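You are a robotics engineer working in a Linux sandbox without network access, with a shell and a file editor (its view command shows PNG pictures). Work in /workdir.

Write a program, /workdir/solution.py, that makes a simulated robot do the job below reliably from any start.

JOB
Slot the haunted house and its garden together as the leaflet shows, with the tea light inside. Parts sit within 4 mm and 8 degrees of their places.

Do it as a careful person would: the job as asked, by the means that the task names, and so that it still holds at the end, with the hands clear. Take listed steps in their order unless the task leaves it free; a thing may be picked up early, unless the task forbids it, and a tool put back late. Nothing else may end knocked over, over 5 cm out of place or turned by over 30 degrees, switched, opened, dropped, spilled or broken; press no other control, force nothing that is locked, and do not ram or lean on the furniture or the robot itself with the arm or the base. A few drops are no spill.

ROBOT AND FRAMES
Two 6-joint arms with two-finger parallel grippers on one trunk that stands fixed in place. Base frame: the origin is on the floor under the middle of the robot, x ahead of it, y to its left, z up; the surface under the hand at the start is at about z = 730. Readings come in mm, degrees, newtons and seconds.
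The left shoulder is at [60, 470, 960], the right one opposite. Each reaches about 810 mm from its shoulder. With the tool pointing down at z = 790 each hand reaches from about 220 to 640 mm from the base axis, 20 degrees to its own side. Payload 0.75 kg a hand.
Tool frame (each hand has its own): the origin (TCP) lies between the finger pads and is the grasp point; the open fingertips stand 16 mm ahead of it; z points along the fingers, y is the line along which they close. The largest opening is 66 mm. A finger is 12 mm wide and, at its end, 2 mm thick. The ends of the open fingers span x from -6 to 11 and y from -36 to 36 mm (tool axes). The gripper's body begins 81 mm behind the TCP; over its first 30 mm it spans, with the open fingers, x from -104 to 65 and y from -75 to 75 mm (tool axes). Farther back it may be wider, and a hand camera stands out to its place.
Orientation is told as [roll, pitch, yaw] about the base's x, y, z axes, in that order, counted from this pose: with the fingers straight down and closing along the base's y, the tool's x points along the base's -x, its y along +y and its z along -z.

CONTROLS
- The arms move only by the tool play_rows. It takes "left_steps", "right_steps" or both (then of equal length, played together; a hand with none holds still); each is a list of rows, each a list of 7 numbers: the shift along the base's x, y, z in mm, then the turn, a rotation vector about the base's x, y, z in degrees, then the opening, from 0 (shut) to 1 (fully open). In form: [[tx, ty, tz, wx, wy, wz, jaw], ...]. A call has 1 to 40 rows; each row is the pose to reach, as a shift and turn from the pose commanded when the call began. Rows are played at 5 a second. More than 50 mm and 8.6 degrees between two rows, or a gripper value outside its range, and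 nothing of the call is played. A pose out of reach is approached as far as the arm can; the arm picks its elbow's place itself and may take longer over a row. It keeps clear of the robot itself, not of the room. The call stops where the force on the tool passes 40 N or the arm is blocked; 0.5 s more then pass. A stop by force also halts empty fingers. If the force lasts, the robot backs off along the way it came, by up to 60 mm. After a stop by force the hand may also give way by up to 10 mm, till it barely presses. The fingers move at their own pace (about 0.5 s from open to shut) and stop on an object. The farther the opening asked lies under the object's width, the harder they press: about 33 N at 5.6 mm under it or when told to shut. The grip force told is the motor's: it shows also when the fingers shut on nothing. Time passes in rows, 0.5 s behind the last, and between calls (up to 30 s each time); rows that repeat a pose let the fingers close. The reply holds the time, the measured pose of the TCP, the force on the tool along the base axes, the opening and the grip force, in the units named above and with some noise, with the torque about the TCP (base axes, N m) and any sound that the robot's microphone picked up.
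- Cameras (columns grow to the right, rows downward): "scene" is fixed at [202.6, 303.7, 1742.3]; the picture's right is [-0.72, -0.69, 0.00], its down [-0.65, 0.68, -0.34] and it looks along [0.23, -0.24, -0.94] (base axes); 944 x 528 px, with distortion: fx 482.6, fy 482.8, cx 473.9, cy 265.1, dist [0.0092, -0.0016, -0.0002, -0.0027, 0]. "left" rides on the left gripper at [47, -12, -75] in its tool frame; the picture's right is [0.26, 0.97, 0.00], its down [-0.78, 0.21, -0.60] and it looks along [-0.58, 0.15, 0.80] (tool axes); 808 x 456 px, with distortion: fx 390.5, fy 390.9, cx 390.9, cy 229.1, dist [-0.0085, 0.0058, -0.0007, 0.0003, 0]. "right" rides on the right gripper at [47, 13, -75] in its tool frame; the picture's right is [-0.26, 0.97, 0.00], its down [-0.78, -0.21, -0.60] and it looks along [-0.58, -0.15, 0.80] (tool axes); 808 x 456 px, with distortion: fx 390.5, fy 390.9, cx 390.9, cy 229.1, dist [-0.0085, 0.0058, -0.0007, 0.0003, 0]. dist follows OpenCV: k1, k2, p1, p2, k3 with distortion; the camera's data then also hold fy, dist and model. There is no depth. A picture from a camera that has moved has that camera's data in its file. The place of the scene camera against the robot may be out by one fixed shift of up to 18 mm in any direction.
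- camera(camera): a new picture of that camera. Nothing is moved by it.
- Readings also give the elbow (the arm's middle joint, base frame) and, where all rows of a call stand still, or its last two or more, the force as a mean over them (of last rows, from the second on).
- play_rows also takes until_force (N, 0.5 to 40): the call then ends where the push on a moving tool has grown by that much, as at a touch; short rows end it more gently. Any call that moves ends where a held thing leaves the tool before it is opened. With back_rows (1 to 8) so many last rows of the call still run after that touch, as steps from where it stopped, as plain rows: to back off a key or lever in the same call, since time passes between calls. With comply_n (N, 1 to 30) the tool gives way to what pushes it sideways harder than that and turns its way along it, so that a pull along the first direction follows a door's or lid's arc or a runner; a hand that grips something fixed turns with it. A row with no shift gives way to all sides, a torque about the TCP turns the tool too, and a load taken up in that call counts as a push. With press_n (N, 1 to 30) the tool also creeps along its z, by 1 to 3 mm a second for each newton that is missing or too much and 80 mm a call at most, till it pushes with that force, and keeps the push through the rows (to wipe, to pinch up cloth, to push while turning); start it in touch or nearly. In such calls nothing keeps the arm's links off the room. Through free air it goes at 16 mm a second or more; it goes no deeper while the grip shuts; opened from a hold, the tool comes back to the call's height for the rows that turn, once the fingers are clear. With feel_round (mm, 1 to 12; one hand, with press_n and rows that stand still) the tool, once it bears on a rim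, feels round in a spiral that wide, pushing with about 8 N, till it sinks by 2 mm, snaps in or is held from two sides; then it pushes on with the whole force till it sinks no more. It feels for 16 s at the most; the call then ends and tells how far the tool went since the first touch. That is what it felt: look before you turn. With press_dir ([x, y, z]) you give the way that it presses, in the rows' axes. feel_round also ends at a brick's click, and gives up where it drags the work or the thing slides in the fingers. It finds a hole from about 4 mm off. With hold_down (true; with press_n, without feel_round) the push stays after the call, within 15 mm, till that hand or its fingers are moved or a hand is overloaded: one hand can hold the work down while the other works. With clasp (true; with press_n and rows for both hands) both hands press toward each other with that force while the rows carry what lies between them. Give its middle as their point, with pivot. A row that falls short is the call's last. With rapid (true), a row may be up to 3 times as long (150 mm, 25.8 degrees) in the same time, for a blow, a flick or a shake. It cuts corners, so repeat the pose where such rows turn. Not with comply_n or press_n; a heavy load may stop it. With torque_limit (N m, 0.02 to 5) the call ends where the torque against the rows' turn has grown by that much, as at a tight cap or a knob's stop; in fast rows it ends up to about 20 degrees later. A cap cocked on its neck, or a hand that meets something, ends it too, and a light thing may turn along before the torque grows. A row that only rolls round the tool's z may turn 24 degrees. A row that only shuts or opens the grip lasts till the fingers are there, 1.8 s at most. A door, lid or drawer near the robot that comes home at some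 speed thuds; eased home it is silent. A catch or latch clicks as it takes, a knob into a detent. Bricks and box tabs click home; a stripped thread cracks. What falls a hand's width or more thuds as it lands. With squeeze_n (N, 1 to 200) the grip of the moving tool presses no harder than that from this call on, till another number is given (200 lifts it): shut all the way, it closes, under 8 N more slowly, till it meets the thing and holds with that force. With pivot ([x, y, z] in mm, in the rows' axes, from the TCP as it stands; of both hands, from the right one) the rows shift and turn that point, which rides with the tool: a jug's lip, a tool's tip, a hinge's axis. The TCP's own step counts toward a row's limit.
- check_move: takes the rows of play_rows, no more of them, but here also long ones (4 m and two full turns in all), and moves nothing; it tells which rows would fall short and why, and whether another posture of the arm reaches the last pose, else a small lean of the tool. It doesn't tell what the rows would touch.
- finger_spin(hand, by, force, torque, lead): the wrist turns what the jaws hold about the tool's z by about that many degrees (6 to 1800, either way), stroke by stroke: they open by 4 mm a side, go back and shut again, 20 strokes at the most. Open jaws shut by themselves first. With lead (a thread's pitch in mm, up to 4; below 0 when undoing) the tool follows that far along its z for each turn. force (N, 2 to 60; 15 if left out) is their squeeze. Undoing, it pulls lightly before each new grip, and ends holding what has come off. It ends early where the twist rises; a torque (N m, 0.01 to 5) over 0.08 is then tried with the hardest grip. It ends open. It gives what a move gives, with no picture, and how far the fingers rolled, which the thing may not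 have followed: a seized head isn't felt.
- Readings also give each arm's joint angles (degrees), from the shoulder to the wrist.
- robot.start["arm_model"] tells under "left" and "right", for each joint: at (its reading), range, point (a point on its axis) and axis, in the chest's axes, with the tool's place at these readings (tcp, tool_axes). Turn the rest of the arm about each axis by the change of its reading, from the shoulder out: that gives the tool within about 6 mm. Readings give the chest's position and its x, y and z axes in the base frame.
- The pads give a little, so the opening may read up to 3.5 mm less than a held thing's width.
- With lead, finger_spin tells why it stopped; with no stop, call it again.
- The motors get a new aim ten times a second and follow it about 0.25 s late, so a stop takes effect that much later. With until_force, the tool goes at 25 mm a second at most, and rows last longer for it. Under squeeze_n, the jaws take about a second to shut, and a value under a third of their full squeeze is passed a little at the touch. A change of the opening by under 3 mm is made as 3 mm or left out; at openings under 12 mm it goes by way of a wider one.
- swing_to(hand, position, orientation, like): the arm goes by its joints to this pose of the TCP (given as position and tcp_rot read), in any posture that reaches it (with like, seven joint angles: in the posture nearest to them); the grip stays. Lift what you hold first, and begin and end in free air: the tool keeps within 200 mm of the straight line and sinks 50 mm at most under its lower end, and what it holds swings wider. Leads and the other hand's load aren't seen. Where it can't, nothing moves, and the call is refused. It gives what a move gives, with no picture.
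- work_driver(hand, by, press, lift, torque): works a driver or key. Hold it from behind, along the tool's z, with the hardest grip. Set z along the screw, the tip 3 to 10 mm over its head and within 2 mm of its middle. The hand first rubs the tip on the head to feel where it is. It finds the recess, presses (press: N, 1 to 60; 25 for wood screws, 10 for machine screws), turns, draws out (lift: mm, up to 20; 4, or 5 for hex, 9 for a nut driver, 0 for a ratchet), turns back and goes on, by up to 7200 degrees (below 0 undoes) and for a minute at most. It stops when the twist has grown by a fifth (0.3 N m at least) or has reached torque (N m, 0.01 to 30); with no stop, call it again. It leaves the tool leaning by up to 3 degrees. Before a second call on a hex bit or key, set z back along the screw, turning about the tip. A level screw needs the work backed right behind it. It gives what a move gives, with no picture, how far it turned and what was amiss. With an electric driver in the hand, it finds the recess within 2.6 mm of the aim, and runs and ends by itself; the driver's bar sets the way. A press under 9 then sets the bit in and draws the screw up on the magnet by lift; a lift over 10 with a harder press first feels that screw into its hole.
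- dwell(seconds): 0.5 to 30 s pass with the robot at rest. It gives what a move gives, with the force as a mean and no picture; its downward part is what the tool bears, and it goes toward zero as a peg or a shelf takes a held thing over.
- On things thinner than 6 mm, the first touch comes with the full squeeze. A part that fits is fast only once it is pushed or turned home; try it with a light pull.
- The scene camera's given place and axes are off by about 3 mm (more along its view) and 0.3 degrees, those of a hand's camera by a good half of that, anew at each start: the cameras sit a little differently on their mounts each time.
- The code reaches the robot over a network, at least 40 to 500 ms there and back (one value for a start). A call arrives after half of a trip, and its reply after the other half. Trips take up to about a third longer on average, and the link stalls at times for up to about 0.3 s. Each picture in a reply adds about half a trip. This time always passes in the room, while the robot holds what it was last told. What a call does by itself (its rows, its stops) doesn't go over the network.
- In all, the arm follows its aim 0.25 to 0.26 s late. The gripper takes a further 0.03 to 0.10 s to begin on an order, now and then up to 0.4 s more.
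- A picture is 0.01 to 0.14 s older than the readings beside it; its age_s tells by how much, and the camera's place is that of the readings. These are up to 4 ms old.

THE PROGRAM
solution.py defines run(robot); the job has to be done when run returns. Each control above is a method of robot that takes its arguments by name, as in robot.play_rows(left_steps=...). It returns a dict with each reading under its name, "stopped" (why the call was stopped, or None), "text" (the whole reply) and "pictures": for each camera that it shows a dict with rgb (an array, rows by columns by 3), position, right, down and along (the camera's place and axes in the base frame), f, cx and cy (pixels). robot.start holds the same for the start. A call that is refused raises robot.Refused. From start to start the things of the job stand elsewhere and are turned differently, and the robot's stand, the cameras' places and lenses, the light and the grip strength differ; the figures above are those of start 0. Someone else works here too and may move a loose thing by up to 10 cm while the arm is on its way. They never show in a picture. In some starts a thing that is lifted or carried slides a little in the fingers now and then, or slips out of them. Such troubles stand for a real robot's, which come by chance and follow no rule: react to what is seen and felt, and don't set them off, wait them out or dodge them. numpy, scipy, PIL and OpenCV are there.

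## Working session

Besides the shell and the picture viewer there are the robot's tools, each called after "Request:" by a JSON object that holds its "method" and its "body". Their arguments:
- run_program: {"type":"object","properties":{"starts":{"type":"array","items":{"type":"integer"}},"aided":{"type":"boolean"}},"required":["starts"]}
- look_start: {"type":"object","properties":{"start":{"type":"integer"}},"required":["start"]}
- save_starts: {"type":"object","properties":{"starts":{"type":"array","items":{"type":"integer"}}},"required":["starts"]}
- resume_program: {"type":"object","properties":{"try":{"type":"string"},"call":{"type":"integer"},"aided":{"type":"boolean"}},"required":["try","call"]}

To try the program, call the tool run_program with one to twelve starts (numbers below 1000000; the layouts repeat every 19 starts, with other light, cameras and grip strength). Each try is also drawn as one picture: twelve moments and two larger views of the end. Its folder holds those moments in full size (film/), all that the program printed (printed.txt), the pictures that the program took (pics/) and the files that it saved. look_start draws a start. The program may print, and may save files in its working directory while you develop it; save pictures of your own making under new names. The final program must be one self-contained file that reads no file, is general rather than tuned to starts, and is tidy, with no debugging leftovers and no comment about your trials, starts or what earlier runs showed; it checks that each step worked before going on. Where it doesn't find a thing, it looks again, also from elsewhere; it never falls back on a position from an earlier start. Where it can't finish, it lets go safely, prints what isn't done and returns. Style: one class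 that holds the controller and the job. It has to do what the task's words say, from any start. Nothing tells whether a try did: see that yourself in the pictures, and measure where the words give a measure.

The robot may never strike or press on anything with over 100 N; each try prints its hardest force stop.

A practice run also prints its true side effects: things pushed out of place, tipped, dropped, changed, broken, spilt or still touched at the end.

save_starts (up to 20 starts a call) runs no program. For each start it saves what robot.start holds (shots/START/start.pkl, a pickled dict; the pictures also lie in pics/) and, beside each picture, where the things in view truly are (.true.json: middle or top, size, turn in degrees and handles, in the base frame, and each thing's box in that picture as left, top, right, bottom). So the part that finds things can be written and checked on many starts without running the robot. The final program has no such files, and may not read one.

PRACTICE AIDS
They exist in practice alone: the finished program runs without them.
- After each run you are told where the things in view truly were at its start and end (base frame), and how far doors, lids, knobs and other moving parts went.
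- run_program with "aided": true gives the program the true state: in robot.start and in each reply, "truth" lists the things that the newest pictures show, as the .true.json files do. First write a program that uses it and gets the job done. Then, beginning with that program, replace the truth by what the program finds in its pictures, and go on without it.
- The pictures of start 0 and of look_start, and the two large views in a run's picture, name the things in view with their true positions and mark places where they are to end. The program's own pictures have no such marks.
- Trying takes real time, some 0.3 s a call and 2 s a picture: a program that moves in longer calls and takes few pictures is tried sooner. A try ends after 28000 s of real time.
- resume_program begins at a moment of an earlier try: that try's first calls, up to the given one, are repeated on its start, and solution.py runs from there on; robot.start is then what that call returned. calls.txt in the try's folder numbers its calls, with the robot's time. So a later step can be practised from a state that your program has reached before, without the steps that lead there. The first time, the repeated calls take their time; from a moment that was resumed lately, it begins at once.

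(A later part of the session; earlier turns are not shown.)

```bash
cd /workdir && cat src/c_shapes.py
```

```text
# -------------------------------------------------------------------- shapes

ANY = (np.nan,) * 3
GREEN, EARTH, STONE = (120, 161, 114), (150, 112, 78), (200, 185, 164)
RIM, SLOT, WOOD, GRAIN = (215, 205, 180), (50, 42, 34), (186, 145, 104), (145, 110, 80)
PURPLE, YELLOW, INK, WHITE = (135, 96, 140), (217, 162, 55), (54, 45, 42), (215, 197, 178)
GREY, ASH, ORANGE, VIOLET = (130, 120, 116), (135, 125, 120), (200, 90, 40), (90, 55, 90)
BLACK, BROWN, SLATE, BRICK = (52, 43, 38), (112, 71, 42), (60, 52, 60), (138, 70, 57)
BOARD = (175, 155, 135)
CARD, TAB, SLAB = 3.0, 9.0, 12.0


def sides_of(corners):
    return zip(corners, np.roll(corners, -1, axis=0))


def normal_of(corners):
    return unit(np.cross(corners, np.roll(corners, -1, axis=0)).sum(0))


def rectangle(u, v, half_u, half_v):
    return [(u + a * half_u, v + b * half_v) for a, b in ((-1, -1), (1, -1), (1, 1), (-1, 1))]


def arc(u, v, radius_u, radius_v, first, last, count):
    angles = np.radians(np.linspace(first, last, count))
    return list(zip(u + radius_u * np.cos(angles), v + radius_v * np.sin(angles)))


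def oval(u, v, radius_u, radius_v, count=20):
    swell = 1 + (np.pi / count) ** 2 / 3
    return arc(u, v, radius_u * swell, radius_v * swell, 0, 360 - 360 / count, count)


def flipped(outline):
    return [(-u, v) for u, v in outline[::-1]]


def mirrored(half):
    """A whole outline from its right half, which runs upward."""
    return half + [point for point in flipped(half) if abs(point[0]) > 1e-6]


def level(outline, z):
    return np.array([(u, v, z) for u, v in outline])


def prism(outline, low, high, colour, rim_colour):
    """Faces as (corners, colour); corners run anticlockwise as seen from outside."""
    walls = [(np.array([(*a, low), (*b, low), (*b, high), (*a, high)]), rim_colour)
             for a, b in sides_of(outline)]
    return [(level(outline, high), colour), (level(outline[::-1], low), colour)] + walls


def spaced(a, b, pitch):
    count = max(1, round(length(b - a) / pitch))
    return a + np.outer((np.arange(count) + 0.5) / count, b - a)


def face_points(corners, pitch):
    """Points along the rim of a face and over its inside."""
    normal, along = normal_of(corners), unit(corners[1] - corners[0])
    plane = from_axes(along, np.cross(normal, along), normal, corners[0])
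    flat = carry(inverse(plane), corners)[:, :2].astype(np.float32)
    grid = itertools.product(*(np.arange(a, b, pitch) for a, b in zip(flat.min(0), flat.max(0))))
    inside = [(u, v, 0) for u, v in grid if cv2.pointPolygonTest(flat, (u, v), True) > pitch / 2]
    rim = [spaced(a, b, pitch) for a, b in sides_of(corners)]
    return np.vstack([corners, *rim, carry(plane, np.reshape(inside, (-1, 3)))])


def thinned(points, pitch):
    return points[np.unique(np.round(points / pitch), axis=0, return_index=True)[1]]


def hull_planes(corners):
    return np.unique(ConvexHull(corners).equations.round(5), axis=0)


def extent(points):
    middle = (points.min(0) + points.max(0)) / 2
    return dict(middle=middle, radius=length(points - middle).max())


def bunched(cloud, padding):
    """Points in compact bunches of equal size, so that far ones can be passed over."""
    depth = max(0, int(np.log2(len(cloud) / 20)))
    size = -(-len(cloud) // 2 ** depth)
    bunches = np.resize(np.c_[cloud, padding + 0 * cloud[:, 0]], (1, size * 2 ** depth, 4))
    for _ in range(depth):
        longest = np.ptp(bunches[..., :3], axis=1).argmax(1)
        order = bunches[np.arange(len(bunches)), :, longest].argsort(1)
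        bunches = np.take_along_axis(bunches, order[..., None], 1).reshape(2 * len(bunches), -1, 4)
    points, paddings = bunches[..., :3], bunches[..., 3]
    centres = points.mean(1)
    return dict(cloud=cloud, bunches=points, paddings=paddings, centres=centres,
                reaches=(length(points - centres[:, None]) + paddings).max(1))


def shape(faces, prints=(), blocks=(), sheet=None):
    """The model of a thing: its edges with the colours on both sides, and its bulk.

    A print is (corners, colour, colour around it). Blocks are the convex pieces
    that hide what lies behind them; a card has a sheet in their stead.
    """
    def beside(a, b, corners, colour):
        normal = normal_of(corners)
        return np.r_[normal, colour, np.abs((corners - a) @ np.cross(normal, unit(b - a))).max()]

    lines = [(a, b, beside(a, b, corners, colour), beside(a, b, corners, ground))
             for corners, colour, ground in prints for a, b in sides_of(corners)]
    rims = {tuple(np.r_[a, b].round(2)): beside(a, b, corners, colour)
            for corners, colour in faces for a, b in sides_of(corners)}
    for ends, left in rims.items():
        back = ends[3:] + ends[:3]
        if back not in rims or ends < back:
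            right = rims.get(back, np.r_[left[:3], ANY, 99])
            lines.append((np.array(ends[:3]), np.array(ends[3:]), left, right))
    rows = np.array([np.r_[point, unit(b - a), left, right]
                     for a, b, left, right in lines for point in spaced(a, b, 2.5)])
    both = rows[:, 6:].reshape(-1, 2, 7)
    cloud = thinned(np.vstack([face_points(corners, 8.0) for corners, _ in faces]), 3.0)
    return Record(points=rows[:, :3], along=rows[:, 3:6], normals=both[..., :3],
                  colours=both[..., 3:6], breadths=both[..., 6], sheet=sheet,
                  blocks=[hull_planes(block) for block in blocks],
                  **extent(rows[:, :3]), **bunched(cloud, 1.5))


def corners_of(faces):
    return np.vstack([corners for corners, _ in faces])


def on_sheet(sheet, u, v):
    """How far points of a card's plane lie inside its outline; below zero outside."""
    place = np.nan_to_num([v, u]) * 2 + 250
    within = np.clip(place, 0, 499)
    return sheet[tuple(within.astype(int))] - np.abs(place - within).max(0) / 2


def card(half, colour, prints=(), holes=()):
    """A card printed alike on both faces: x across, y through, z up from its seat."""
    outline, upright = mirrored(half), turn(X, 90)
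    filled = np.zeros((500, 500), np.uint8)
    for value, polygon in [(1, outline)] + [(0, hole) for hole in holes]:
        cv2.fillPoly(filled, [np.round(np.array(polygon) * 2 + 249.5).astype(int)], value)
    inside, outside = (cv2.distanceTransform(m, cv2.DIST_L2, 5) for m in (filled, 1 - filled))
    faces = [(carry(upright, corners), paint)
             for corners, paint in prism(outline, -CARD / 2, CARD / 2, colour, BOARD)]
    marks = [(carry(turn(Z, back) @ upright, level(polygon, CARD / 2)), paint, ground)
             for polygon, paint, ground in prints for back in (0, 180)]
    return shape(faces, marks, sheet=(inside - outside) / 2)


def pair(polygon, colour, ground):
    return [(polygon, colour, ground), (flipped(polygon), colour, ground)]


def tab(half_width, middle=0.0):
    right = [(half_width - 1.5, -TAB), (half_width, 1.5 - TAB), (half_width, 0)]
    return [(middle + u, v) for u, v in (flipped(right) + right if middle else right)]


def gable_wall(opening, frame_around, windows):
    half = tab(9, 24) + [(54, 0), (54, 46), (45.8, 46), (43.8, 44), (43.8, 30), (40.2, 30),
                         (40.2, 70), (0, 115)]
    prints = [(oval(0, 82, 9.6, 9.6), YELLOW, ANY), (opening, ANY, INK),
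              (frame_around, INK, PURPLE)]
    return card(half, PURPLE, prints + windows, [opening])


def slit(depth):
    return [(0, depth), (1.8, depth), (1.8, 2), (3.8, 0)]


def cards():
    picket = [(8.6, 24), (0, 33)]
    gaps = [mark for u in (8.6, 25.8) for v, half in ((2.4, 2.3), (12.35, 3.35))
            for mark in pair(rectangle(u, v, 2.2, half), INK, WHITE)]
    boughs = [(19.5, 0), (10.5, 10.3), (9.7, 38), (26, 44.5), (38, 61), (20, 54), (30.5, 72),
              (31.5, 91), (13, 66), (14.7, 86), (8, 102)]
    grin = [(0, 6.4), (7.2, 7.4), (13.2, 14.3), (7, 11.9), (5, 13.8), (2.7, 11.3)]
    return {
        "door wall": gable_wall(mirrored([(10, 0), (10, 26), (0, 36)]),
                                mirrored([(12.4, 0), (12.4, 27), (0, 39.3)]),
                                pair(rectangle(24, 50, 7, 9), YELLOW, ANY)),
        "window wall": gable_wall(rectangle(0, 34, 13, 13), rectangle(0, 34, 15.5, 15.5), []),
        "side wall": card([(30.2, 0), (32.2, 2), (32.2, 30), (35.8, 30), (35.8, 2), (37.8, 0),
                           (47, 0), (47, 63)], PURPLE,
                          pair(rectangle(14, 36, 7.2, 10.3), YELLOW, ANY)),
        "bat": card(tab(5.5) + [(8.5, 0), (6, 10), (14, 14), (21, 11), (28.7, 15.8), (24, 30),
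                              (7, 22), (5, 33), (0, 28)], VIOLET),
        "black tree": card(tab(14) + boughs + [(u, 102 - v) for u, v in slit(54)[::-1]], BLACK),
        "brown tree": card(slit(48) + boughs, BROWN),
        "gravestone": card(tab(10) + [(16, 0)] + arc(0, 27, 16, 16, 0, 90, 7), GREY,
                           [(rectangle(0, v, half, 0.7), INK, GREY)
                            for v, half in ((11.3, 10), (15.7, 8), (20.1, 10))]),
        "pumpkin": card(tab(7) + arc(0, 15, 23, 18.4, -54, 82, 11) + [(2.5, 41)], ORANGE,
                        pair([(2.7, 19), (12, 19), (7.5, 25.8)], INK, ORANGE)
                        + [(mirrored(grin), INK, ORANGE)]),
        "ghost": card(tab(12.5) + [(19, 0), (15, 25), (22, 34.3), (14, 35.3)]
                      + arc(0, 44, 14, 14, 0, 90, 7), WHITE,
                      pair(oval(5, 46.2, 2.35, 3.45, 10), INK, WHITE)
                      + [(oval(0, 36.3, 2.9, 4, 10), INK, WHITE)]),
        "fence": card(tab(25) + [(43, 0)] + [(u + step, v) for step in (34.4, 17.2, 0)
                                             for u, v in picket], WHITE, gaps),
    }


def slab(half_u, half_v, colour, rim_colour, prints=()):
    faces = prism(rectangle(0, 0, half_u, half_v), -SLAB, 0, colour, rim_colour)
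    return shape(faces, prints, [corners_of(faces)])


def garden():
    """The base: x along it, y from its fences to its house, z up from its top."""
    slots = [(u, v, 9.5) for u in (-39, 9) for v in (4, 72)] + [
        (98, 52, 14.5), (-118, -38, 13), (-62, -38, 7.5), (56, -38, 10.5), (116, -38, 10.5),
        (-95, -82, 25.5), (84, -82, 25.5)]
    prints = [(rectangle(-15, 38, 42, 34), EARTH, GREEN), (oval(-15, 38, 18.8, 18.8), ANY, EARTH),
              (rectangle(-116, 50, 20.25, 20.25), RIM, GREEN),
              (rectangle(-116, 50, 18.5, 18.5), (80, 68, 55), RIM)]
    for u, v, half in slots:
        prints += [(rectangle(u, v, half, 1.8), SLOT, RIM),
                   (rectangle(u, v, half + 1.7, 3.55), RIM, GREEN)]
    prints += [(oval(-19 + 8 * (k % 2), -10 - 16 * k, 15, 6.5), STONE, GREEN) for k in range(6)]
    return slab(150, 100, GREEN, ANY, [(level(p, 0), a, b) for p, a, b in prints])


def tea_light():
    body = prism(oval(0, 0, 18, 18, 24), 0, 16.5, WHITE, ANY)
    flame = prism(oval(0, 0, 3.5, 3.5, 6), 16.5, 35, ANY, ANY)
    return shape(body + flame, blocks=[corners_of(body), corners_of(flame)])


def roof():
    """x across the ridge, z up from the eaves."""
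    section = [(51.9, 0), (54.1, 2.3), (0, 64.3), (0, 59.5)]
    panel = [(carry(turn(X, 90), corners), colour)
             for corners, colour in prism(section, -47.8, 47.8, BOARD, SLATE)]
    del panel[4]
    other = [(carry(turn(Z, 180), corners), colour) for corners, colour in panel]
    chimney = prism(rectangle(0, 0, 10, 10), 53, 84.4, BRICK, BRICK)
    return shape(panel + other + chimney, [(level(rectangle(0, 0, 6, 1.8), 84.4), SLOT, BRICK)],
                 [corners_of(piece) for piece in (panel, other, chimney)])


def tower():
    faces = prism(rectangle(0, 0, 18, 18), 0, 114, WHITE, ASH)
    faces[1] = faces[1][0], ANY
    windows = [(carry(turn(Z, yaw) @ turn(X, 90), level(rectangle(0, v, 4.8, 8.8), 18)), YELLOW, ANY)
               for v in (45, 88) for yaw in range(0, 360, 90)]
    socket = level(rectangle(0, 0, 15, 15), 114), ANY, WHITE
    return shape(faces, windows + [socket], [corners_of(faces)])


def cap():
    """z up from its seat on the tower."""
    plate = prism(rectangle(0, 0, 22.2, 22.2), 0, 12.4, SLATE, SLATE)
    spire = [(np.array([a, b, (0, 0, 63)]), ORANGE)
             for a, b in sides_of(level(rectangle(0, 0, 20.25, 20.25), 12.4))]
    plug = prism(rectangle(0, 0, 14.5, 14.5), -10, 0, ANY, ANY)
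    return shape(plate + spire + plug, blocks=[corners_of(piece) for piece in (plate, spire, plug)])


def leaflet():
    """It leans back along x from its lower edge."""
    page = carry(turn(Y, 30), [(0, 210, 0), (0, -210, 0), (0, -210, 297), (0, 210, 297)])
    return shape([(page, WHITE)], blocks=[np.vstack([page, page * (1, 1, 0)])])


def box(low, high):
    return np.array(list(itertools.product(*zip(low, high))), float)


def bulk(blocks, pitches):
    """The model of a piece of the robot: convex blocks, and padded points all over them."""
    clouds = [thinned(np.vstack([face_points(block[corners], pitch)
                                 for corners in ConvexHull(block).simplices]), pitch)
              for block, pitch in zip(blocks, pitches)]
    cloud = np.vstack(clouds)
    padding = np.repeat(0.25 * np.array(pitches), [len(points) for points in clouds])
    return Record(blocks=[hull_planes(block) for block in blocks], sheet=None,
                  **extent(cloud), **bunched(cloud, padding))


@functools.cache
def gripper(opening):
    sections = [(16, -4, 9, 2), (0, -8, 12, 8), (-22, -18, 19, 17), (-36, -25, 25, 22),
                (-50, -30, 28, 24), (-78, -25, 22, 26)]
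    finger = np.array([(x, opening / 2 + y, z) for z, low, high, thick in sections
                       for x in (low, high) for y in (0, thick)])
    fingers = [piece * (1, sign, 1) for piece in (finger[:8], finger[4:]) for sign in (1, -1)]
    rail, camera = box((-25, -76, -102), (21, 76, -78)), box((35, -24, -96), (65, 24, -70))
    bracket = [box((-126, -23, -150), (-80, 23, -100)), box((-80, -16, -150), (-30, 16, -115))]
    wrist = [box((-32, -26, -150), (32, 26, -100)), box((-32, -36, -232), (32, 36, -150))]
    return bulk([*fingers, rail, camera, *bracket, *wrist], (3, 3, 4, 4, 5, 8, 10, 12, 12, 16))


FOREARM_BULK = bulk([box((-38, -42, -40), (38, 42, FOREARM))], (25,))
```

```bash
cd /workdir && cat src/d_vision.py; cat dev/hook.py dev/drive.py dev/tr.sh dev/off.py dev/ov.py dev/planoff.py
```

```text
# -------------------------------------------------------------------- vision

TILE = 90.0
TONE_AXES = np.array([[0.7, 6.5, 0], [0.7, -6.5, -4.5], [0.7, 0, 4.5]], np.float32)


def tone(rgb):
    """Colour in units in which light and shade count for little."""
    return np.log(np.asarray(rgb, np.float32) + 22) @ TONE_AXES


def likeness(a, b):
    gap = a - b
    return np.fmax(0, np.square(4 / (4 + np.einsum("...k,...k", gap, gap))))


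def lit(colours, rise):
    """The tones of faces whose normals point upward by that share."""
    return tone(colours * np.interp(rise, (-1, 0, 1), (0.42, 0.6, 1.0))[..., None])


def make_view(picture, pose, gain, robot_bodies):
    """A picture with its camera's frame, and with the blocks of the robot in that frame."""
    lens = np.array([[picture["f"], 0, picture["cx"]], [0, picture["fy"], picture["cy"]], Z])
    plain = cv2.undistort(np.asarray(picture["rgb"]), lens, np.array(picture["dist"], float))
    rgb = cv2.GaussianBlur(plain.astype(np.float32), (0, 0), 0.6) / np.float32(gain)
    return frame("view", None, pose, lens=lens, rgb=rgb, tones=tone(rgb),
                 size=np.array(rgb.shape[1::-1]), screens=screens_for(pose, robot_bodies))


def screens_for(pose, robot_bodies):
    screens = [planes @ inverse(world(body)) @ pose
               for body in robot_bodies for planes in body.shape.blocks]
    return [planes for planes in screens if planes[:, 3].max() > 2]


def pixels(view, points):
    seen = carry(inverse(world(view)), points)
    depth = np.maximum(seen[..., 2:], 1e-3)
    return seen[..., :2] / depth * np.diag(view.lens)[:2] + view.lens[:2, 2]


def in_frame(view, spots, border=4):
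    inside = (spots > border) & (spots < view.size - border)
    return inside[..., 0] & inside[..., 1]


def behind_block(eye, points, planes, margin):
    """Whether the lines from the eye to the points pass through a convex block."""
    start = planes[:, :3] @ eye + planes[:, 3] - margin
    end = planes[:, :3] @ points.T + (planes[:, 3:] - margin)
    front = start > 0
    hidden = (end[front] <= 0).all(0)
    with np.errstate(all="ignore"):
        share = start[:, None] / (start[:, None] - end[:, hidden])
    leave = np.where(end[~front][:, hidden] > 0, share[~front], 1).min(0, initial=1)
    hidden[hidden] = share[front].max(0, initial=0) < leave
    return hidden


def behind_sheet(eye, points, sheet, margin):
    hidden = np.zeros(len(points), bool)
    for face in (-CARD / 2, CARD / 2):
        with np.errstate(all="ignore"):
            share = (face - eye[1]) / (points[:, 1] - eye[1])
            hit = eye + share[:, None] * (points - eye)
        short = (share > 0) & ((1 - share) * length(points - eye) > 0.6)
        hidden |= short & (on_sheet(sheet, hit[:, 0], hit[:, 2]) > -margin)
    return hidden


def hidden_by_things(eye, points, things, own=None):
    hidden, rays = np.zeros(len(points), bool), unit(points - eye)
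    for thing in things:
        pose, model = world(thing), thing.shape
        to_middle = carry(pose, model.middle) - eye
        near = (rays @ to_middle) ** 2 > to_middle @ to_middle - (model.radius + 2) ** 2
        near &= ~hidden
        if near.any():
            back, margin = inverse(pose), -0.3 if thing is own else 0.7
            ends = carry(back, eye), carry(back, points[near])
            for planes in model.blocks:
                hidden[near] |= behind_block(*ends, planes, margin)
            if model.sheet is not None:
                hidden[near] |= behind_sheet(*ends, model.sheet, margin)
    return hidden


def hidden_by_robot(view, points):
    seen, hidden = carry(inverse(world(view)), points), np.zeros(len(points), bool)
    for planes in view.screens:
        hidden |= behind_block(0 * Z, seen, planes, 0.5)
    return hidden


def expected_edges(view, thing, things, stride=1):
    """The edge points of a thing that a view should show, with the tones on both sides."""
    model, pose, camera, focal = thing.shape, world(thing), world(view), view.lens[0, 0]
    own, ahead, normals, breadths, colours = (values[::stride] for values in (
        model.points, model.along, model.normals, model.breadths, model.colours))
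    points, to_eye = carry(pose, own), carry(inverse(pose), camera[:3, 3]) - own
    distance = length(to_eye)
    facing = np.einsum("nsk,nk->ns", normals, to_eye) / distance[:, None]
    wide = (facing > 0.06) & (facing * breadths * focal / distance[:, None] > 2.2)
    tones = np.where(wide[..., None], lit(colours, normals @ pose[2, :3]), np.nan)
    spots = pixels(view, points)
    along = pixels(view, carry(pose, own + ahead)) - spots
    stretch = length(along)
    keep = np.flatnonzero(
        ~np.isnan(tones).all((1, 2)) & (likeness(tones[:, 0], tones[:, 1]) < 0.7)
        & (stretch * distance / focal > 0.25) & in_frame(view, spots))
    keep = keep[~hidden_by_robot(view, points[keep])]
    keep = keep[~hidden_by_things(camera[:3, 3], points[keep], things, thing)]
    return Record(view=view, thing=thing, points=own[keep], spots=spots[keep],
                  across=along[keep, ::-1] * (-1, 1) / stretch[keep, None],
                  tones=tones[keep].astype(np.float32), weight=np.minimum(1, stretch[keep]))


def sample(image, spots):
    spots = spots.astype(np.float32)
    return cv2.remap(image, spots[..., 0], spots[..., 1], cv2.INTER_LINEAR,
                     borderMode=cv2.BORDER_REPLICATE)


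def contrast(tones, before, after):
    """How much better the tones on the two sides of an edge fit than they would if swapped."""
    left, right = tones[..., 0, :], tones[..., 1, :]
    known = np.maximum(1, (~np.isnan(tones[..., 0])).sum(-1))
    return (likeness(before, left) - likeness(after, left)
            + likeness(after, right) - likeness(before, right)) / known


def match_edges(edges, reach):
    """Seeks each edge point across its edge, up to so many pixels off."""
    offsets = np.arange(-reach - 1.5, reach + 1.6, 0.5)
    rgb = sample(edges.view.rgb, edges.spots[:, None] + edges.across[:, None] * offsets[:, None])
    tones, offsets = tone(rgb), offsets[3:-3]
    slope = length(rgb[:, 4:-2] - rgb[:, 2:-4])
    peak = np.zeros(slope.shape, bool)
    peak[:, 1:-1] = (slope[:, 1:-1] >= slope[:, :-2]) & (slope[:, 1:-1] > slope[:, 2:])
    score = peak * (slope > 3) * contrast(edges.tones[:, None], tones[:, :-6], tones[:, 6:])
    best = np.clip((score * (1 - 0.3 * (offsets / reach) ** 2)).argmax(1), 1, len(offsets) - 2)
    rows = np.arange(len(best))
    before, top, after = (slope[rows, best + k] for k in (-1, 0, 1))
    fine = np.clip(0.25 * (before - after) / (before - 2 * top + after - 1e-6), -0.5, 0.5)
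    edges.found = edges.spots + edges.across * (offsets[best] + fine)[:, None]
    edges.matched = score[rows, best] > 0.12


def evenly(count, most):
    return np.linspace(0, count - 1, min(most, count)).astype(int)


def edge_scores(view, spots, across, tones, gap):
    """How well edges fit at each of several sets of spots."""
    before, after = (sample(view.tones, spots + side * gap * across) for side in (-1, 1))
    shown = in_frame(view, spots) & ~np.isnan(before[..., 0] + after[..., 0])
    return (contrast(tones, before, after) * shown).mean(-1)


def best_offset(view, edge_sets, reach):
    """The shift in the picture at which the expected edges fit best."""
    spots, across, tones = (np.concatenate([getattr(edges, key) for edges in edge_sets])
                            for key in ("spots", "across", "tones"))
    best, pitch, some = np.zeros(2), max(1.0, reach / 12), evenly(len(spots), 200)
    for span, step in ((reach, pitch), (pitch, 1.0))[:1 + (pitch > 1)]:
        offsets = best + grid(*[np.arange(-span, span + 0.1, step)] * 2)
        scores = edge_scores(view, spots[some] + offsets[:, None], across[some], tones[some],
                             1 + step / 2)
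        best = offsets[scores.argmax()]
    return best


def edge_equations(edges, nodes):
    """How far each edge point misses, and how steps of the free frames would move it."""
    view, camera = edges.view, world(edges.view)
    points = carry(world(edges.thing), edges.points)
    seen = carry(inverse(camera), points)
    edges.miss = ((edges.found - pixels(view, points)) * edges.across).sum(1)
    across = edges.across * np.diag(view.lens)[:2]
    pull = np.c_[across, -(across * seen[:, :2]).sum(1) / seen[:, 2]] / seen[:, 2:]
    slopes = np.zeros((len(points), len(nodes), 6))
    for k, node in enumerate(nodes):
        sign = rides_on(edges.thing, node) - rides_on(view, node)
        if sign:
            pose = world(node)
            local = pull @ camera[:3, :3].T @ pose[:3, :3]
            lever = np.radians(np.cross(carry(inverse(pose), points), local))
            slopes[:, k] = sign * np.c_[local, lever]
    return slopes.reshape(len(points), -1)


def fit(views, targets, things, free, search=0, reaches=(6, 4, 2.5, 2)):
    """Moves the free frames until the targets' edges lie on those in the views.

    free lists (frame, how far it may be out along and about its own axes).
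    """
    nodes, starts = [node for node, _ in free], [node.local for node, _ in free]
    prior = np.concatenate([doubt for _, doubt in free]).astype(float) ** -2
    for stage, reach in enumerate(reaches):
        edge_sets = []
        for view in views:
            shown = [expected_edges(view, thing, things) for thing in targets]
            shown = [edges for edges in shown if len(edges.spots)]
            for _, group in itertools.groupby(shown, lambda edges: id(root_of(edges.thing))):
                group = list(group)
                wide = search and not stage and sum(len(edges.spots) for edges in group) > 25
                offset = best_offset(view, group, search) if wide else 0
                for edges in group:
                    edges.spots = edges.spots + offset
                    match_edges(edges, reach)
            edge_sets += shown
        for repeat in range(4):
            scale = search if search and not stage and not repeat else max(0.5, reach / 4)
            gone = [step_of(inverse(start) @ node.local) for start, node in zip(starts, nodes)]
            information, pull = np.diag(prior), -prior * np.concatenate(gone)
            for edges in edge_sets:
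                slopes = edge_equations(edges, nodes)
                weight = edges.matched * edges.weight / (1 + (edges.miss / scale) ** 2)
                information += slopes.T @ (slopes * weight[:, None])
                pull += slopes.T @ (weight * edges.miss)
            for node, step in zip(nodes, np.linalg.solve(information, pull).reshape(-1, 6)):
                node.local = node.local @ moved(step)
    return Record(edges=edge_sets, information=information)


def agreement(result, thing, view=None):
    """How many of the expected edge points of a thing, or of all, a fit found, and their share."""
    hits = [edges.matched & (np.abs(edges.miss) < 1.1) for edges in result.edges
            if (thing is None or edges.thing is thing) and (view is None or edges.view is view)]
    count = sum(int(hit.sum()) for hit in hits)
    return count, count / max(1, sum(map(len, hits)))


def rating_of(result, thing):
    """From 0 to 1: how surely a fit of one thing has found it, and pinned it both ways."""
    count, share = agreement(result, thing)
    flat = world(thing)[:2, :3]
    pinned = np.linalg.eigvalsh(flat @ result.information[:3, :3] @ flat.T).min()
    return share * min(1, count / max(45, thing.shape.radius), pinned / 10)


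def foreseen_doubt(view, targets, things, free):
    """How unsure the first free frame would be after a fit to a view, in mm."""
    information = np.diag(np.concatenate([doubt for _, doubt in free]).astype(float) ** -2)
    for thing in targets:
        edges = expected_edges(view, thing, things)
        if len(edges.spots):
            edges.found = edges.spots
            slopes = edge_equations(edges, [node for node, _ in free])
            information += slopes.T @ (slopes * edges.weight[:, None])
    return np.sqrt(np.diag(inverse(information))[:6] @ (1, 1, 1, 0.4, 0.4, 0.4))


def without_robot(view):
    """The same view, blank where the robot is in the way."""
    spots = grid(*[np.arange(4, size, 8) for size in view.size[::-1]], [1])[:, (1, 0, 2)]
    hidden = hidden_by_robot(view, carry(world(view), 250 * unit(spots @ inverse(view.lens).T)))
    hidden = hidden.reshape(view.size[1] // 8, -1).astype(np.uint8)
    hidden = cv2.resize(hidden, view.size, interpolation=cv2.INTER_NEAREST)[..., None]
    tones = np.where(hidden, np.float32(np.nan), view.tones)
    return frame("view", None, world(view), lens=view.lens, size=view.size, tones=tones, screens=[])


def key_colour(colour, height, radius, share):
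    """Tells at which places of a view a colour fills a share of the disc round a point."""
    def test(view, poses):
        keyed = np.max([likeness(view.tones[::2, ::2], lit(np.array(colour), rise))
                        for rise in (0, 1)], axis=0) > 0.55
        sums, points = cv2.integral(keyed.astype(np.uint8)), carry(poses, [height * Z])[:, 0]
        spots = pixels(view, points)
        half = radius * view.lens[0, 0] / length(points - world(view)[:3, 3])[:, None]
        (left, top), (right, bottom) = (
            (np.clip(spots + side * half, 0, view.size) / 2).astype(int).T for side in (-1, 1))
        count = sums[bottom, right] - sums[top, right] - sums[bottom, left] + sums[top, left]
        return count > share * half[:, 0] ** 2

    return test


def sightings(view, thing, things, tiles, attitudes, key):
    """The likeliest pose of a thing on each tile and in each attitude, with its score."""
    view, model, found = without_robot(view), thing.shape, []
    pitch, stride = max(3.0, model.radius / 25), 1 + len(model.points) // 250
    shifts = grid(*[np.arange(-TILE / 2, TILE / 2 + 1, pitch)] * 2, [0])
    places = np.asarray(tiles)[:, None] + shifts
    middles = places + carry(attitudes[0], model.middle)
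    vacancies = in_frame(view, pixels(view, middles), -model.radius / 2)
    if key:
        vacancies[vacancies] = key(view, shift(places[vacancies]) @ attitudes[0])
    for other in things:
        vacancies[vacancies] = distance_to(
            other.shape, carry(inverse(world(other)), middles[vacancies])) > 5
    for own, vacant in zip(places, vacancies):
        centre = own[vacant].mean(0) if vacant.any() else None
        for attitude in attitudes if vacant.any() else ():
            thing.local = shift(centre) @ attitude
            edges = expected_edges(view, thing, things + [thing], stride)
            if len(edges.spots) * stride > 20:
                gap = 0.5 + 0.7 * pitch * view.lens[0, 0] / length(centre - view.local[:3, 3])
                kept = own[vacant]
                for count, most in ((14, 50), (70, 1))[len(kept) < 70:]:
                    some = evenly(len(edges.spots), count)
                    spots = pixels(view, carry(attitude, edges.points[some]) + kept[:, None])
                    scores = edge_scores(view, spots, edges.across[some], edges.tones[some], gap)
                    kept = kept[np.argsort(-scores)[:most]]
                found.append((scores.max() * np.sqrt(edges.weight.sum()), shift(kept[0]) @ attitude))
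    return sorted(found, key=lambda sighting: -sighting[0])


"""Development wrapper: logs, overlays, snapshots."""
import os
os.environ.setdefault('OMP_NUM_THREADS','1');os.environ.setdefault('OPENBLAS_NUM_THREADS','1')
import sys,time,pickle,functools,traceback,cv2,numpy as np
cv2.setNumThreads(1)
import job as J
from dbg import draw
LOG=None;T0=time.time();STATE=dict(calls=0,clock=0,pic=0,n=0,depth=0)
def log(*a):
    global LOG
    LOG=LOG or open('trace.txt','w')
    print('%6.0f c%d'%(STATE['clock'],STATE['calls']),' '*STATE['depth'],*a,file=LOG,flush=True)
J.log=log
class Tap:
    def __init__(s,r): s.r=r;s.start=r.start;s.Refused=r.Refused
    def __getattr__(s,n):
        f=getattr(s.r,n)
        def g(**k):
            STATE['calls']+=1
            try:o=f(**k)
            except s.r.Refused as e: log('REFUSED',n,e);raise
            STATE['clock']=o.get('clock',STATE['clock']);STATE['last']=o if n!='camera' else STATE.get('last')
            odd={k:v for k,v in o.items() if v and not k.startswith(('left_','right_','chest','text','clock','pictures','left joints','right joints'))}
            if odd: log('ODD',n,odd)
            return o
        return g
def wrap(name,after=None,enter=False):
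    f=getattr(J.HouseBuilder,name,None)
    if f is None: return
    @functools.wraps(f)
    def g(s,*a,**k):
        if enter: log('>',name,*[getattr(x,'side',None) or getattr(x,'name','') for x in a if isinstance(x,J.Record)]);STATE['depth']+=1
        try: r=f(s,*a,**k)
        except RuntimeError as e:
            if enter: log('!',name,e)
            raise
        finally:
            if enter: STATE['depth']-=1
        if after: after(s,r,*a,**k)
        return r
    setattr(J.HouseBuilder,name,g)
def after_look(s,v,arm):
    STATE['pic']+=1;v.n=STATE['pic'];v.call=STATE['calls']
    if KEEP: pickle.dump((dict(vars(v),rgb=v.rgb.astype(np.float16),tones=None),[(t.name,J.world(t)) for t in s.things]),open('view%03d.pkl'%v.n,'wb'))
_fit=J.fit
def fit(*a,**k):
    r=_fit(*a,**k);STATE['fit']=r;r.moved=[(n.name,n.local) for n,_ in a[3]]
    if STATE.get('measuring'): r.images=[draw(v,r.edges,1) for v in a[0]]
    return r
J.fit=fit
_measure=J.HouseBuilder.measure
def measure(s,views,needed,around=(),*a,**k):
    targets=list({id(t):t for x in (*needed,*around) for t in(x,J.root_of(x)) if hasattr(t,'shape')}.values())
    before=[J.world(t) for t in targets];STATE['measuring']=True
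    try: r=_measure(s,views,needed,around,*a,**k)
    finally: STATE['measuring']=False
    f=STATE['fit'];STATE['n']+=1;os.makedirs('ov',exist_ok=True);cv2.imwrite('ov/%03d.jpg'%STATE['n'],np.hstack(f.images))
    log('M%d'%STATE['n'],'ok' if r else 'BAD',[v.n for v in views],'%d/%.2f'%J.agreement(f,None),*['| %s %s %s'%(t.name,' '.join('%d/%.2f'%J.agreement(f,t,v) for v in views),J.step_of(J.inverse(b)@J.world(t)).round(1)) for t,b in zip(targets,before)])
    return r
J.HouseBuilder.measure=measure
wrap('look',after_look)
wrap('recognise',lambda s,r,t,views,*a,**k: r>.25 and log('R',t.name,[v.n for v in views],'%.2f'%r,J.step_of(J.world(t)).round(1)))
def after_follow(s,r,arm,path,*a,**k):
    o=STATE['last'];log('f',arm.side[0],len(path),'miss',(J.world(arm.hand)[:3,3]-J.tool_pose(arm.side,path[-1])[:3,3]).round(1),(arm.joints-path[-1]).round(2),'q',arm.joints.round().astype(int),'F',o[arm.side+'_force'],'w',arm.width)
wrap('follow',after_follow)
wrap('carry_through',lambda s,r,arm,goal,poses: log('at',J.step_of(J.inverse(goal)@J.world(arm.held)).round(1),'aim',J.step_of(poses[-1]).round(1)))
for n in 'nest work_down find_base calibrate survey read_rack park aim_at take seat hand_over set_part let_go hunt lift inspect grip drag recover put_down'.split(): wrap(n,enter=True)
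def after_plan(s,r,part,task):
    log('PLAN',part.name,r.arm.side,r.way,'%.1f'%r.cost,'' if not hasattr(r,'grasp') else 'tcp %s lean %.0f'%(r.grasp[:3,3].round(),np.degrees(np.arctan2(-r.grasp[0,2],-r.grasp[2,2]))))
wrap('plan',after_plan)
wrap('offset_from',lambda s,r,*a,**k: log('OFF',a[0].name,r.round(2)))
wrap('watch',lambda s,r,arm,*a,**k: log('grip',arm.side,J.step_of(J.inverse(J.PADS)@arm.grip.local).round(2)))
KEEP=False
def snapshot(b,tag):
    d={k:v for k,v in vars(b).items() if k not in('robot','kinds')};os.makedirs('snap',exist_ok=True)
    kept=[(t,t.kind,t.shape) for t in b.things if hasattr(t,'kind')]
    for t,_,_ in kept: t.kind=t.shape=None
    pickle.dump((d,{k:STATE[k] for k in('calls','pic','n')}),open('snap/%s_c%d.pkl'%(tag,STATE['calls']),'wb'))
    for t,t.kind,t.shape in kept: pass
def restore(robot,path):
    d,st=pickle.load(open(path,'rb'));b=J.HouseBuilder.__new__(J.HouseBuilder);vars(b).update(d);b.robot=Tap(robot);STATE.update(st)
    b.kinds=J.kinds();STATE['clock']=getattr(robot,'start',None) and robot.start.get('clock',0) or 0
    for t in b.things:
        if hasattr(t,'kind'): t.kind=b.kinds[t.name];t.shape=t.kind.shape
    return b
def listing(b):
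    for t in b.things: log('T',t.name,J.step_of(J.world(t)).round(1))
import hook,job as J,time,json,traceback
def run(robot):
    C=json.load(open('/workdir/dev/conf.json'));hook.KEEP=C.get('keep',False)
    if C.get('resume'):
        b=hook.restore(robot,'/workdir/runs/'+C['resume']);b.note(robot.start) if 'left_position' in robot.start else None
    else:
        b=J.HouseBuilder(hook.Tap(robot))
        for a in b.arms: b.take_command(a)
        b.find_base();b.calibrate();hook.snapshot(b,'cal');hook.log('cpu',time.process_time())
        b.survey();hook.listing(b);hook.log('cpu',time.process_time())
    try:
        for task in J.LEAFLET[:C.get('upto',99)]:
            if task.number in b.set_parts: continue
            hook.snapshot(b,'t%02d'%task.number)
            if task.number==1:
                pose=b.best_base_pose()
                if pose is not None: b.drag(b.base,pose)
            b.set_part(task);hook.log('DONE',task.name,'cpu %.0f'%time.process_time())
    except RuntimeError as e: print('FAIL',task.number,task.name,e);hook.log(traceback.format_exc())
    hook.snapshot(b,'end')
    print(len(b.set_parts),'set',hook.STATE['clock'],'cpu',time.process_time())
#!/bin/bash
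# tr.sh RUN from-pattern [to-pattern] : condensed trace
sed -n "/$2/,${3:+/}${3:-\$}${3:+/}p" /workdir/runs/$1/trace.txt | grep -v "${HIDE:- f [lr] \|> aim_at\|> inspect\|> let_go\|> grip\|^  File\|^    \+[a-z~^]}" | sed 's/  */ /g;s/\[ /[/g;s/ \]/]/g;s/^ [0-9]* //' | cut -c1-${W:-170}
import sys,pickle,glob,os; sys.path.insert(0,'/workdir/dev')
import hook,job as J,numpy as np,cv2
from job import *
from dbg import draw;from mont import mont
hook.LOG=sys.stdout
class NoRobot: start=None;Refused=Exception
def load(run,tag): return hook.restore(NoRobot,sorted(glob.glob(f'/workdir/runs/{run}/snap/{tag}_c*.pkl'))[0])
def view(run,n):
    d,T=pickle.load(open(f'/workdir/runs/{run}/view%03d.pkl'%n,'rb'));v=Record(**d);v.rgb=v.rgb.astype(np.float32);v.tones=tone(v.rgb);v.T=T;return v
import sys;sys.path.insert(0,'/workdir/dev')
import cv2;from mont import mont
run,cols,scale=sys.argv[1],int(sys.argv[2]),float(sys.argv[3]);ims=[]
for n in sys.argv[4:]:
    im=cv2.imread(f'/workdir/runs/{run}/ov/%03d.jpg'%int(n))
    for k in range(0,im.shape[1],808):
        p=im[:,k:k+808].copy();cv2.putText(p,n,(5,30),0,1,(0,255,255),2);ims.append(p)
mont(ims,'/workdir/pics/g.png',cols,scale)
import sys; sys.path.insert(0,'/workdir/dev')
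from off import *
import json,time
def truth(s):
    out={}
    for f in glob.glob(f'/workdir/shots/{s}/pics/*.true.json'):
        T=json.load(open(f));T=T if isinstance(T,list) else T['things']
        for t in T: out[t['name'],tuple(t['centre'])]=t
    return list(out.values())
REL=[('door wall',615,280),('window wall',615,407),('side wall',550,280),('side wall',550,407),('fence',490,280),('fence',490,407),('black tree',615,-190),('brown tree',616,-305),('ghost',550,-190),('bat',550,-290),('gravestone',490,-170),('gravestone',490,-240),('pumpkin',490,-315)]
KNOWN={(9,'cap'):(676,-308,-16),(12,'cap'):(667,-211,9),(16,'cap'):(680,-218,16),(17,'cap'):(706,-401,46),(18,'cap'):(695,-465,15),(15,'tower'):(669,-348,-29),(15,'cap'):(453,-441,-9),(9,'tower'):(364,-405,17),(12,'tower'):(313,-271,-41),(16,'tower'):(354,-322,48),(17,'tower'):(385,-371,-48),(5,'cap'):(333,-331,-10),(6,'cap'):(290,-450,20)}
def scene(s):
    class R: start=pickle.load(open(f'/workdir/shots/{s}/start.pkl','rb'));Refused=Exception
    b=HouseBuilder(R);T=truth(s);g={t['name']:t for t in T};b.mat=739;b.floor.local=shift(739*Z)
    ref=[n for n in('door wall','window wall','black tree') if n in g][0];r=[x for x in REL if x[0]==ref][0]
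    B=shift((*g[ref]['centre'][:2],0))@turn(Z,g[ref]['yaw']+90)@shift((-r[1],-r[2],0))
    b.base.local=shift((*g['garden base']['centre'][:2],751))@turn(Z,g['garden base']['yaw']);b.things=[b.base,frame('leaflet',None,B@shift((660,44,739)),shape=leaflet())]
    racks=[frame('rack',None,B@shift((553,y,751)),shape=slab(82.5,120.5,WOOD,GRAIN),play=BOARD_PLAY) for y in(344,-256)];b.things+=racks
    for n,x,y in REL:
        p=b.new_part(n,SLOTTED_PLAY);p.local=B@shift((x,y,741 if n in('side wall','brown tree') else 751))@turn(Z,90);attach(p,racks[y<0]);b.things.append(p)
    for n,d in(('tea light',(316,29)),('roof',(354,316)),('tower',(364,-446)),('cap',(352,-341))):
        p=b.new_part(n,LOOSE_PLAY)
        if n in g:
            t=g[n];p.local=shift((*t['centre'][:2],t['foot_top_z'][0] if n!='roof' else 739))@turn(Z,t['yaw'])
            if t['tilt']>45: p.local=p.local@shift((-57,0,18))@turn(Y,90)
        else: p.local=B@shift((*d,749 if n=='cap' else 735))@turn(Z,s*20)
        if (s,n) in KNOWN: k=KNOWN[s,n];p.local=shift((k[0],k[1],749 if n=='cap' else 739))@turn(Z,k[2])
        b.things.append(p)
    for a in b.arms: b.locate(a,shift((330,-340*MIRROR[a.side],1040))@TOOL_DOWN)
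    for t in b.things: t.home=t.local
    return b
if __name__=='__main__':
  for s in map(int,sys.argv[1:]):
    b=scene(s);out=[];t0=time.time();done=[]
    for task in LEAFLET:
        part=max([t for t in b.things if t.name==task.name and t not in done],key=lambda t:abs(world(t)[1,3]));done.append(part)
        if task.name=='window wall':
            t1=time.time();p=b.best_base_pose();p=b.base.local if p is None else p;out.append('[%s t%.0f]'%(np.r_[(p-b.base.local)[:2,3],step_of(inverse(b.base.local)@p)[5]].round().astype(int),time.time()-t1));b.base.local=p
        o=b.plan(part,task)
        if o.cost>9:
            pk=min(h.costs.min() for h in b.holds(part,world(part),part.kind.grasps).values())
            if pk>3.5:
                r=min((t for t in b.things if t.name=='rack'),key=lambda t:length(world(t)[:3,3]-world(part)[:3,3]));p=b.best_rack_pose(r,part,task,o.cost)
                if p is not None: out.append('{%.0f %s}'%(o.cost,np.r_[(p-r.local)[:2,3],step_of(inverse(r.local)@p)[5]].round().astype(int)));r.local=p;o=b.plan(part,task)
        if np.isfinite(o.cost): out.append('%s:%s%s%.0f'%(task.name[:3],o.arm.side[0],dict(straight='',handover='H',stopover='S')[o.way],o.cost))
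        else:
            k=part.kind;out.append('%s:XX(p%s,g%s)'%(task.name[:3],*[[int(np.isfinite(h.costs).sum()) for h in H.values()] for H in(b.holds(part,world(part),k.grasps),b.holds(part,b.goal_of(task),k.grasps,task))]))
        part.parent=b.support_for(task);part.local=task.place
    print(s,' '.join(out).replace(', ','/'),'t%.0f'%(time.time()-t0),flush=True)
```

```bash
cd /workdir && for r in 019_start1 019_start4 019_start7 019_start3; do echo == $r; grep -v "^  File\|^    [a-z~^]" runs/$r/trace.txt | tail -22 | sed 's/  */ /g' | cut -c1-190; done
```

```text
== 019_start1
 409 c159 > take left side wall
 409 c159 > grip left side wall
 417 c161 f l 22 miss [-0.8 -1.2 -0.2] [ 0.17 -0.07 0.18 -0.02 -0.18 0.12] q [ 31 39 76 -18 75 127] F [1.7, -0.9, 1.9] w 19.0
 417 c162 M40 ok [58] 218/0.85 | side wall 77/0.77 [ 0. 0.8 0.9 0.2 0. -0. ] | rack 57/1.00 [-0.6 -0.1 0.7 -0. 0. -0. ]
 420 c163 f l 11 miss [ 0. -0.6 0.7] [ 0.07 -0.01 -0.13 -0. 0.16 0.06] q [ 30 41 79 -18 71 127] F [1.1, -1.1, 1.7] w 19.0
 427 c165 f l 22 miss [-0.3 0.4 -0.5] [ 0.04 0.01 0.13 -0.17 -0.05 0.45] q [ 30 38 78 -18 74 126] F [1.3, 0.0, -2.3] w 1.9
 427 c166 M41 ok [59] 118/0.86 | rack 52/1.00 [-0.2 0.1 -0.4 0.1 0.1 -0.1]
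 427 c166 > seat left side wall
 427 c166 > park right
 432 c167 f r 22 miss [ 1. -0.6 -0.7] [-0.12 0.08 0.06 -0.1 -0.21 -0.11] q [ 26 -11 106 0 85 26] F [3.8, 1.3, 0.7] w 65.9
 438 c168 f l 23 miss [ 0.7 0.5 -2.1] [-0.11 0.58 -0.78 0.13 0.51 -0.14] q [ 52 56 35 -16 77 53] F [2.3, -1.5, 1.6] w 1.9
 438 c168 > aim_at right side wall
 438 c168 ! aim_at the right camera gets no view
 438 c168 ! seat the right camera gets no view
 438 c168 ! set_part the right camera gets no view
 438 c168 Traceback (most recent call last):
 ~^^^^^^^^^^
 ~^^^^^^^^^^
 ~^^^^^^^^^^
 ~~~~~~~~~~~~~~~^^^^^^^^^^^^^^^^^^^^^^^
RuntimeError: the right camera gets no view

== 019_start4
 400 c155 > take left door wall
 400 c155 > grip left door wall
 411 c158 f l 31 miss [-0.8 -0.3 -1. ] [-0. 0.15 -0.08 0.15 0.24 -0.03] q [ 19 40 62 15 73 -73] F [-0.4, 0.3, 1.3] w 19.0
 411 c159 M33 ok [64] 228/0.91 | door wall 54/0.82 [ 0.5 1.3 1.3 0.1 -0.3 0.1] | rack 70/0.97 [-1.1 0.7 1.7 0.2 0.2 -0. ]
 415 c160 f l 11 miss [0.2 0.3 0.7] [-0.04 0.02 -0.18 -0.02 0.24 -0.18] q [ 20 43 64 15 68 -74] F [2.1, 0.2, 1.3] w 19.0
 421 c162 f l 22 miss [-0.1 -0. -0.7] [ 0.03 0.33 -0.51 -0.11 0.54 -0.07] q [ 20 42 61 14 72 -72] F [0.1, -0.7, -2.2] w 2.2
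 421 c163 M34 ok [65] 142/0.95 | rack 49/1.00 [ 0.2 0.2 0.6 0.1 0.2 -0.1]
 421 c163 > seat left door wall
 421 c163 > park right
 426 c164 f r 16 miss [-1.1 0.9 0.7] [ 0.13 -0.09 -0.05 0.18 0.19 -0.11] q [ 26 -11 106 0 85 26] F [3.4, 1.6, 0.9] w 65.9
 431 c165 f l 21 miss [-1.3 -1.7 1.2] [ 0.14 0.26 -0.73 0.14 0.68 0.02] q [ 52 45 57 7 65 -26] F [1.2, -0.9, 2.2] w 2.2
 431 c165 > aim_at right door wall
 431 c165 ! aim_at the right camera gets no view
 431 c165 ! seat the right camera gets no view
 431 c165 ! set_part the right camera gets no view
 431 c165 Traceback (most recent call last):
 ~^^^^^^^^^^
 ~^^^^^^^^^^
 ~^^^^^^^^^^
 ~~~~~~~~~~~~~~~^^^^^^^^^^^^^^^^^^^^^^^
RuntimeError: the right camera gets no view

== 019_start7
 230 c70 f r 14 miss [ 0.1 -0.4 0.6] [-0. -0.17 0.14 -0.11 -0.07 0.1 ] q [ 47 32 97 11 65 103] F [-2.3, -2.8, 1.0] w 66.1
 230 c71 M15 ok [32] 48/1.00 | tea light 48/1.00 [-0.3 -2.8 1.3 0. -0. 0.6]
 230 c71 PLAN tea light right straight 4.5 tcp [ 1. 0. 25.] lean -10
 230 c71 > take right tea light
 230 c71 > grip right tea light
 243 c74 f r 40 miss [-0.2 0.6 -0.9] [-0.01 0.26 -0.19 0.25 0.12 -0.25] q [ 46 25 114 14 44 -115] F [-1.6, -2.1, 1.8] w 52.0
 243 c75 M16 ok [33] 46/1.00 | tea light 46/1.00 [-1.2 1.2 0.3 0. -0.1 0.2]
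 246 c76 f r 11 miss [-1.2 -0.2 0.3] [ 0.11 -0.16 0.22 0.02 -0.05 -0.29] q [ 47 28 115 15 41 -116] F [0.0, 1.0, 1.2] w 52.0
 253 c78 f r 22 miss [-0.1 -0.5 -0.7] [-0.05 0.04 0.14 0.05 -0.18 0.06] q [ 47 24 115 14 45 -114] F [0.4, 0.5, -3.3] w 34.2
 253 c78 > seat right tea light
 259 c79 f r 23 miss [-0.7 -1.9 -1. ] [-0.11 -0.14 0.45 0.13 -0.03 -0.39] q [49 52 60 0 58 3] F [1.2, 0.7, 1.5] w 34.2
 259 c79 > aim_at left tea light
 259 c79 ! aim_at the left camera gets no view
 259 c79 ! seat the left camera gets no view
 259 c79 ! set_part the left camera gets no view
 259 c79 Traceback (most recent call last):
 ~^^^^^^^^^^
 ~^^^^^^^^^^
 ~^^^^^^^^^^
 ~~~~~~~~~~~~~~~^^^^^^^^^^^^^^^^^^^^^^^
RuntimeError: the left camera gets no view

== 019_start3
 664 c267 M60 ok [93] 386/0.87 | bat 94/0.95 [2.1 0.4 0.2 0.8 0.1 0.4] | base 144/0.94 [-1.2 -0. -0.4 -0.1 -0. -0.1]
 664 c267 OFF bat [ 0.17 0.4 -0.02 0.77 -0.32 0.18]
 664 c267 DONE bat cpu 112
 664 c267 > set_part tower
 664 c267 > inspect tower
 664 c267 > aim_at right tower
 671 c269 f r 24 miss [ 2.6 -0.3 1.2] [ 0.09 0.06 -0.4 -0.16 -0.04 0.21] q [ -7 5 121 3 59 -107] F [3.8, -0.3, -1.4] w 66.1
 671 c270 M61 ok [94] 264/0.85 | tower 264/0.85 [-0.2 2.2 0.2 0.3 -0.2 0. ]
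 671 c270 PLAN tower right handover 9.1 tcp [ 7. 0. 47.] lean 50
 671 c270 > take right tower
 671 c270 > grip right tower
 684 c271 > park left
 689 c272 f l 19 miss [-1. 0.1 -0.4] [ 0.11 0.01 0.07 -0.06 0.21 0.11] q [ 26 -11 106 0 85 26] F [3.1, -2.3, 0.0] w 65.5
 689 c272 ! grip the right arm finds no free way
 689 c272 ! take the right arm finds no free way
 689 c272 ! set_part the right arm finds no free way
 689 c272 Traceback (most recent call last):
 ~^^^^^^^^^^
 ~^^^^^^^^^^
 ~^^^^^^^^^^
RuntimeError: the right arm finds no free way
```

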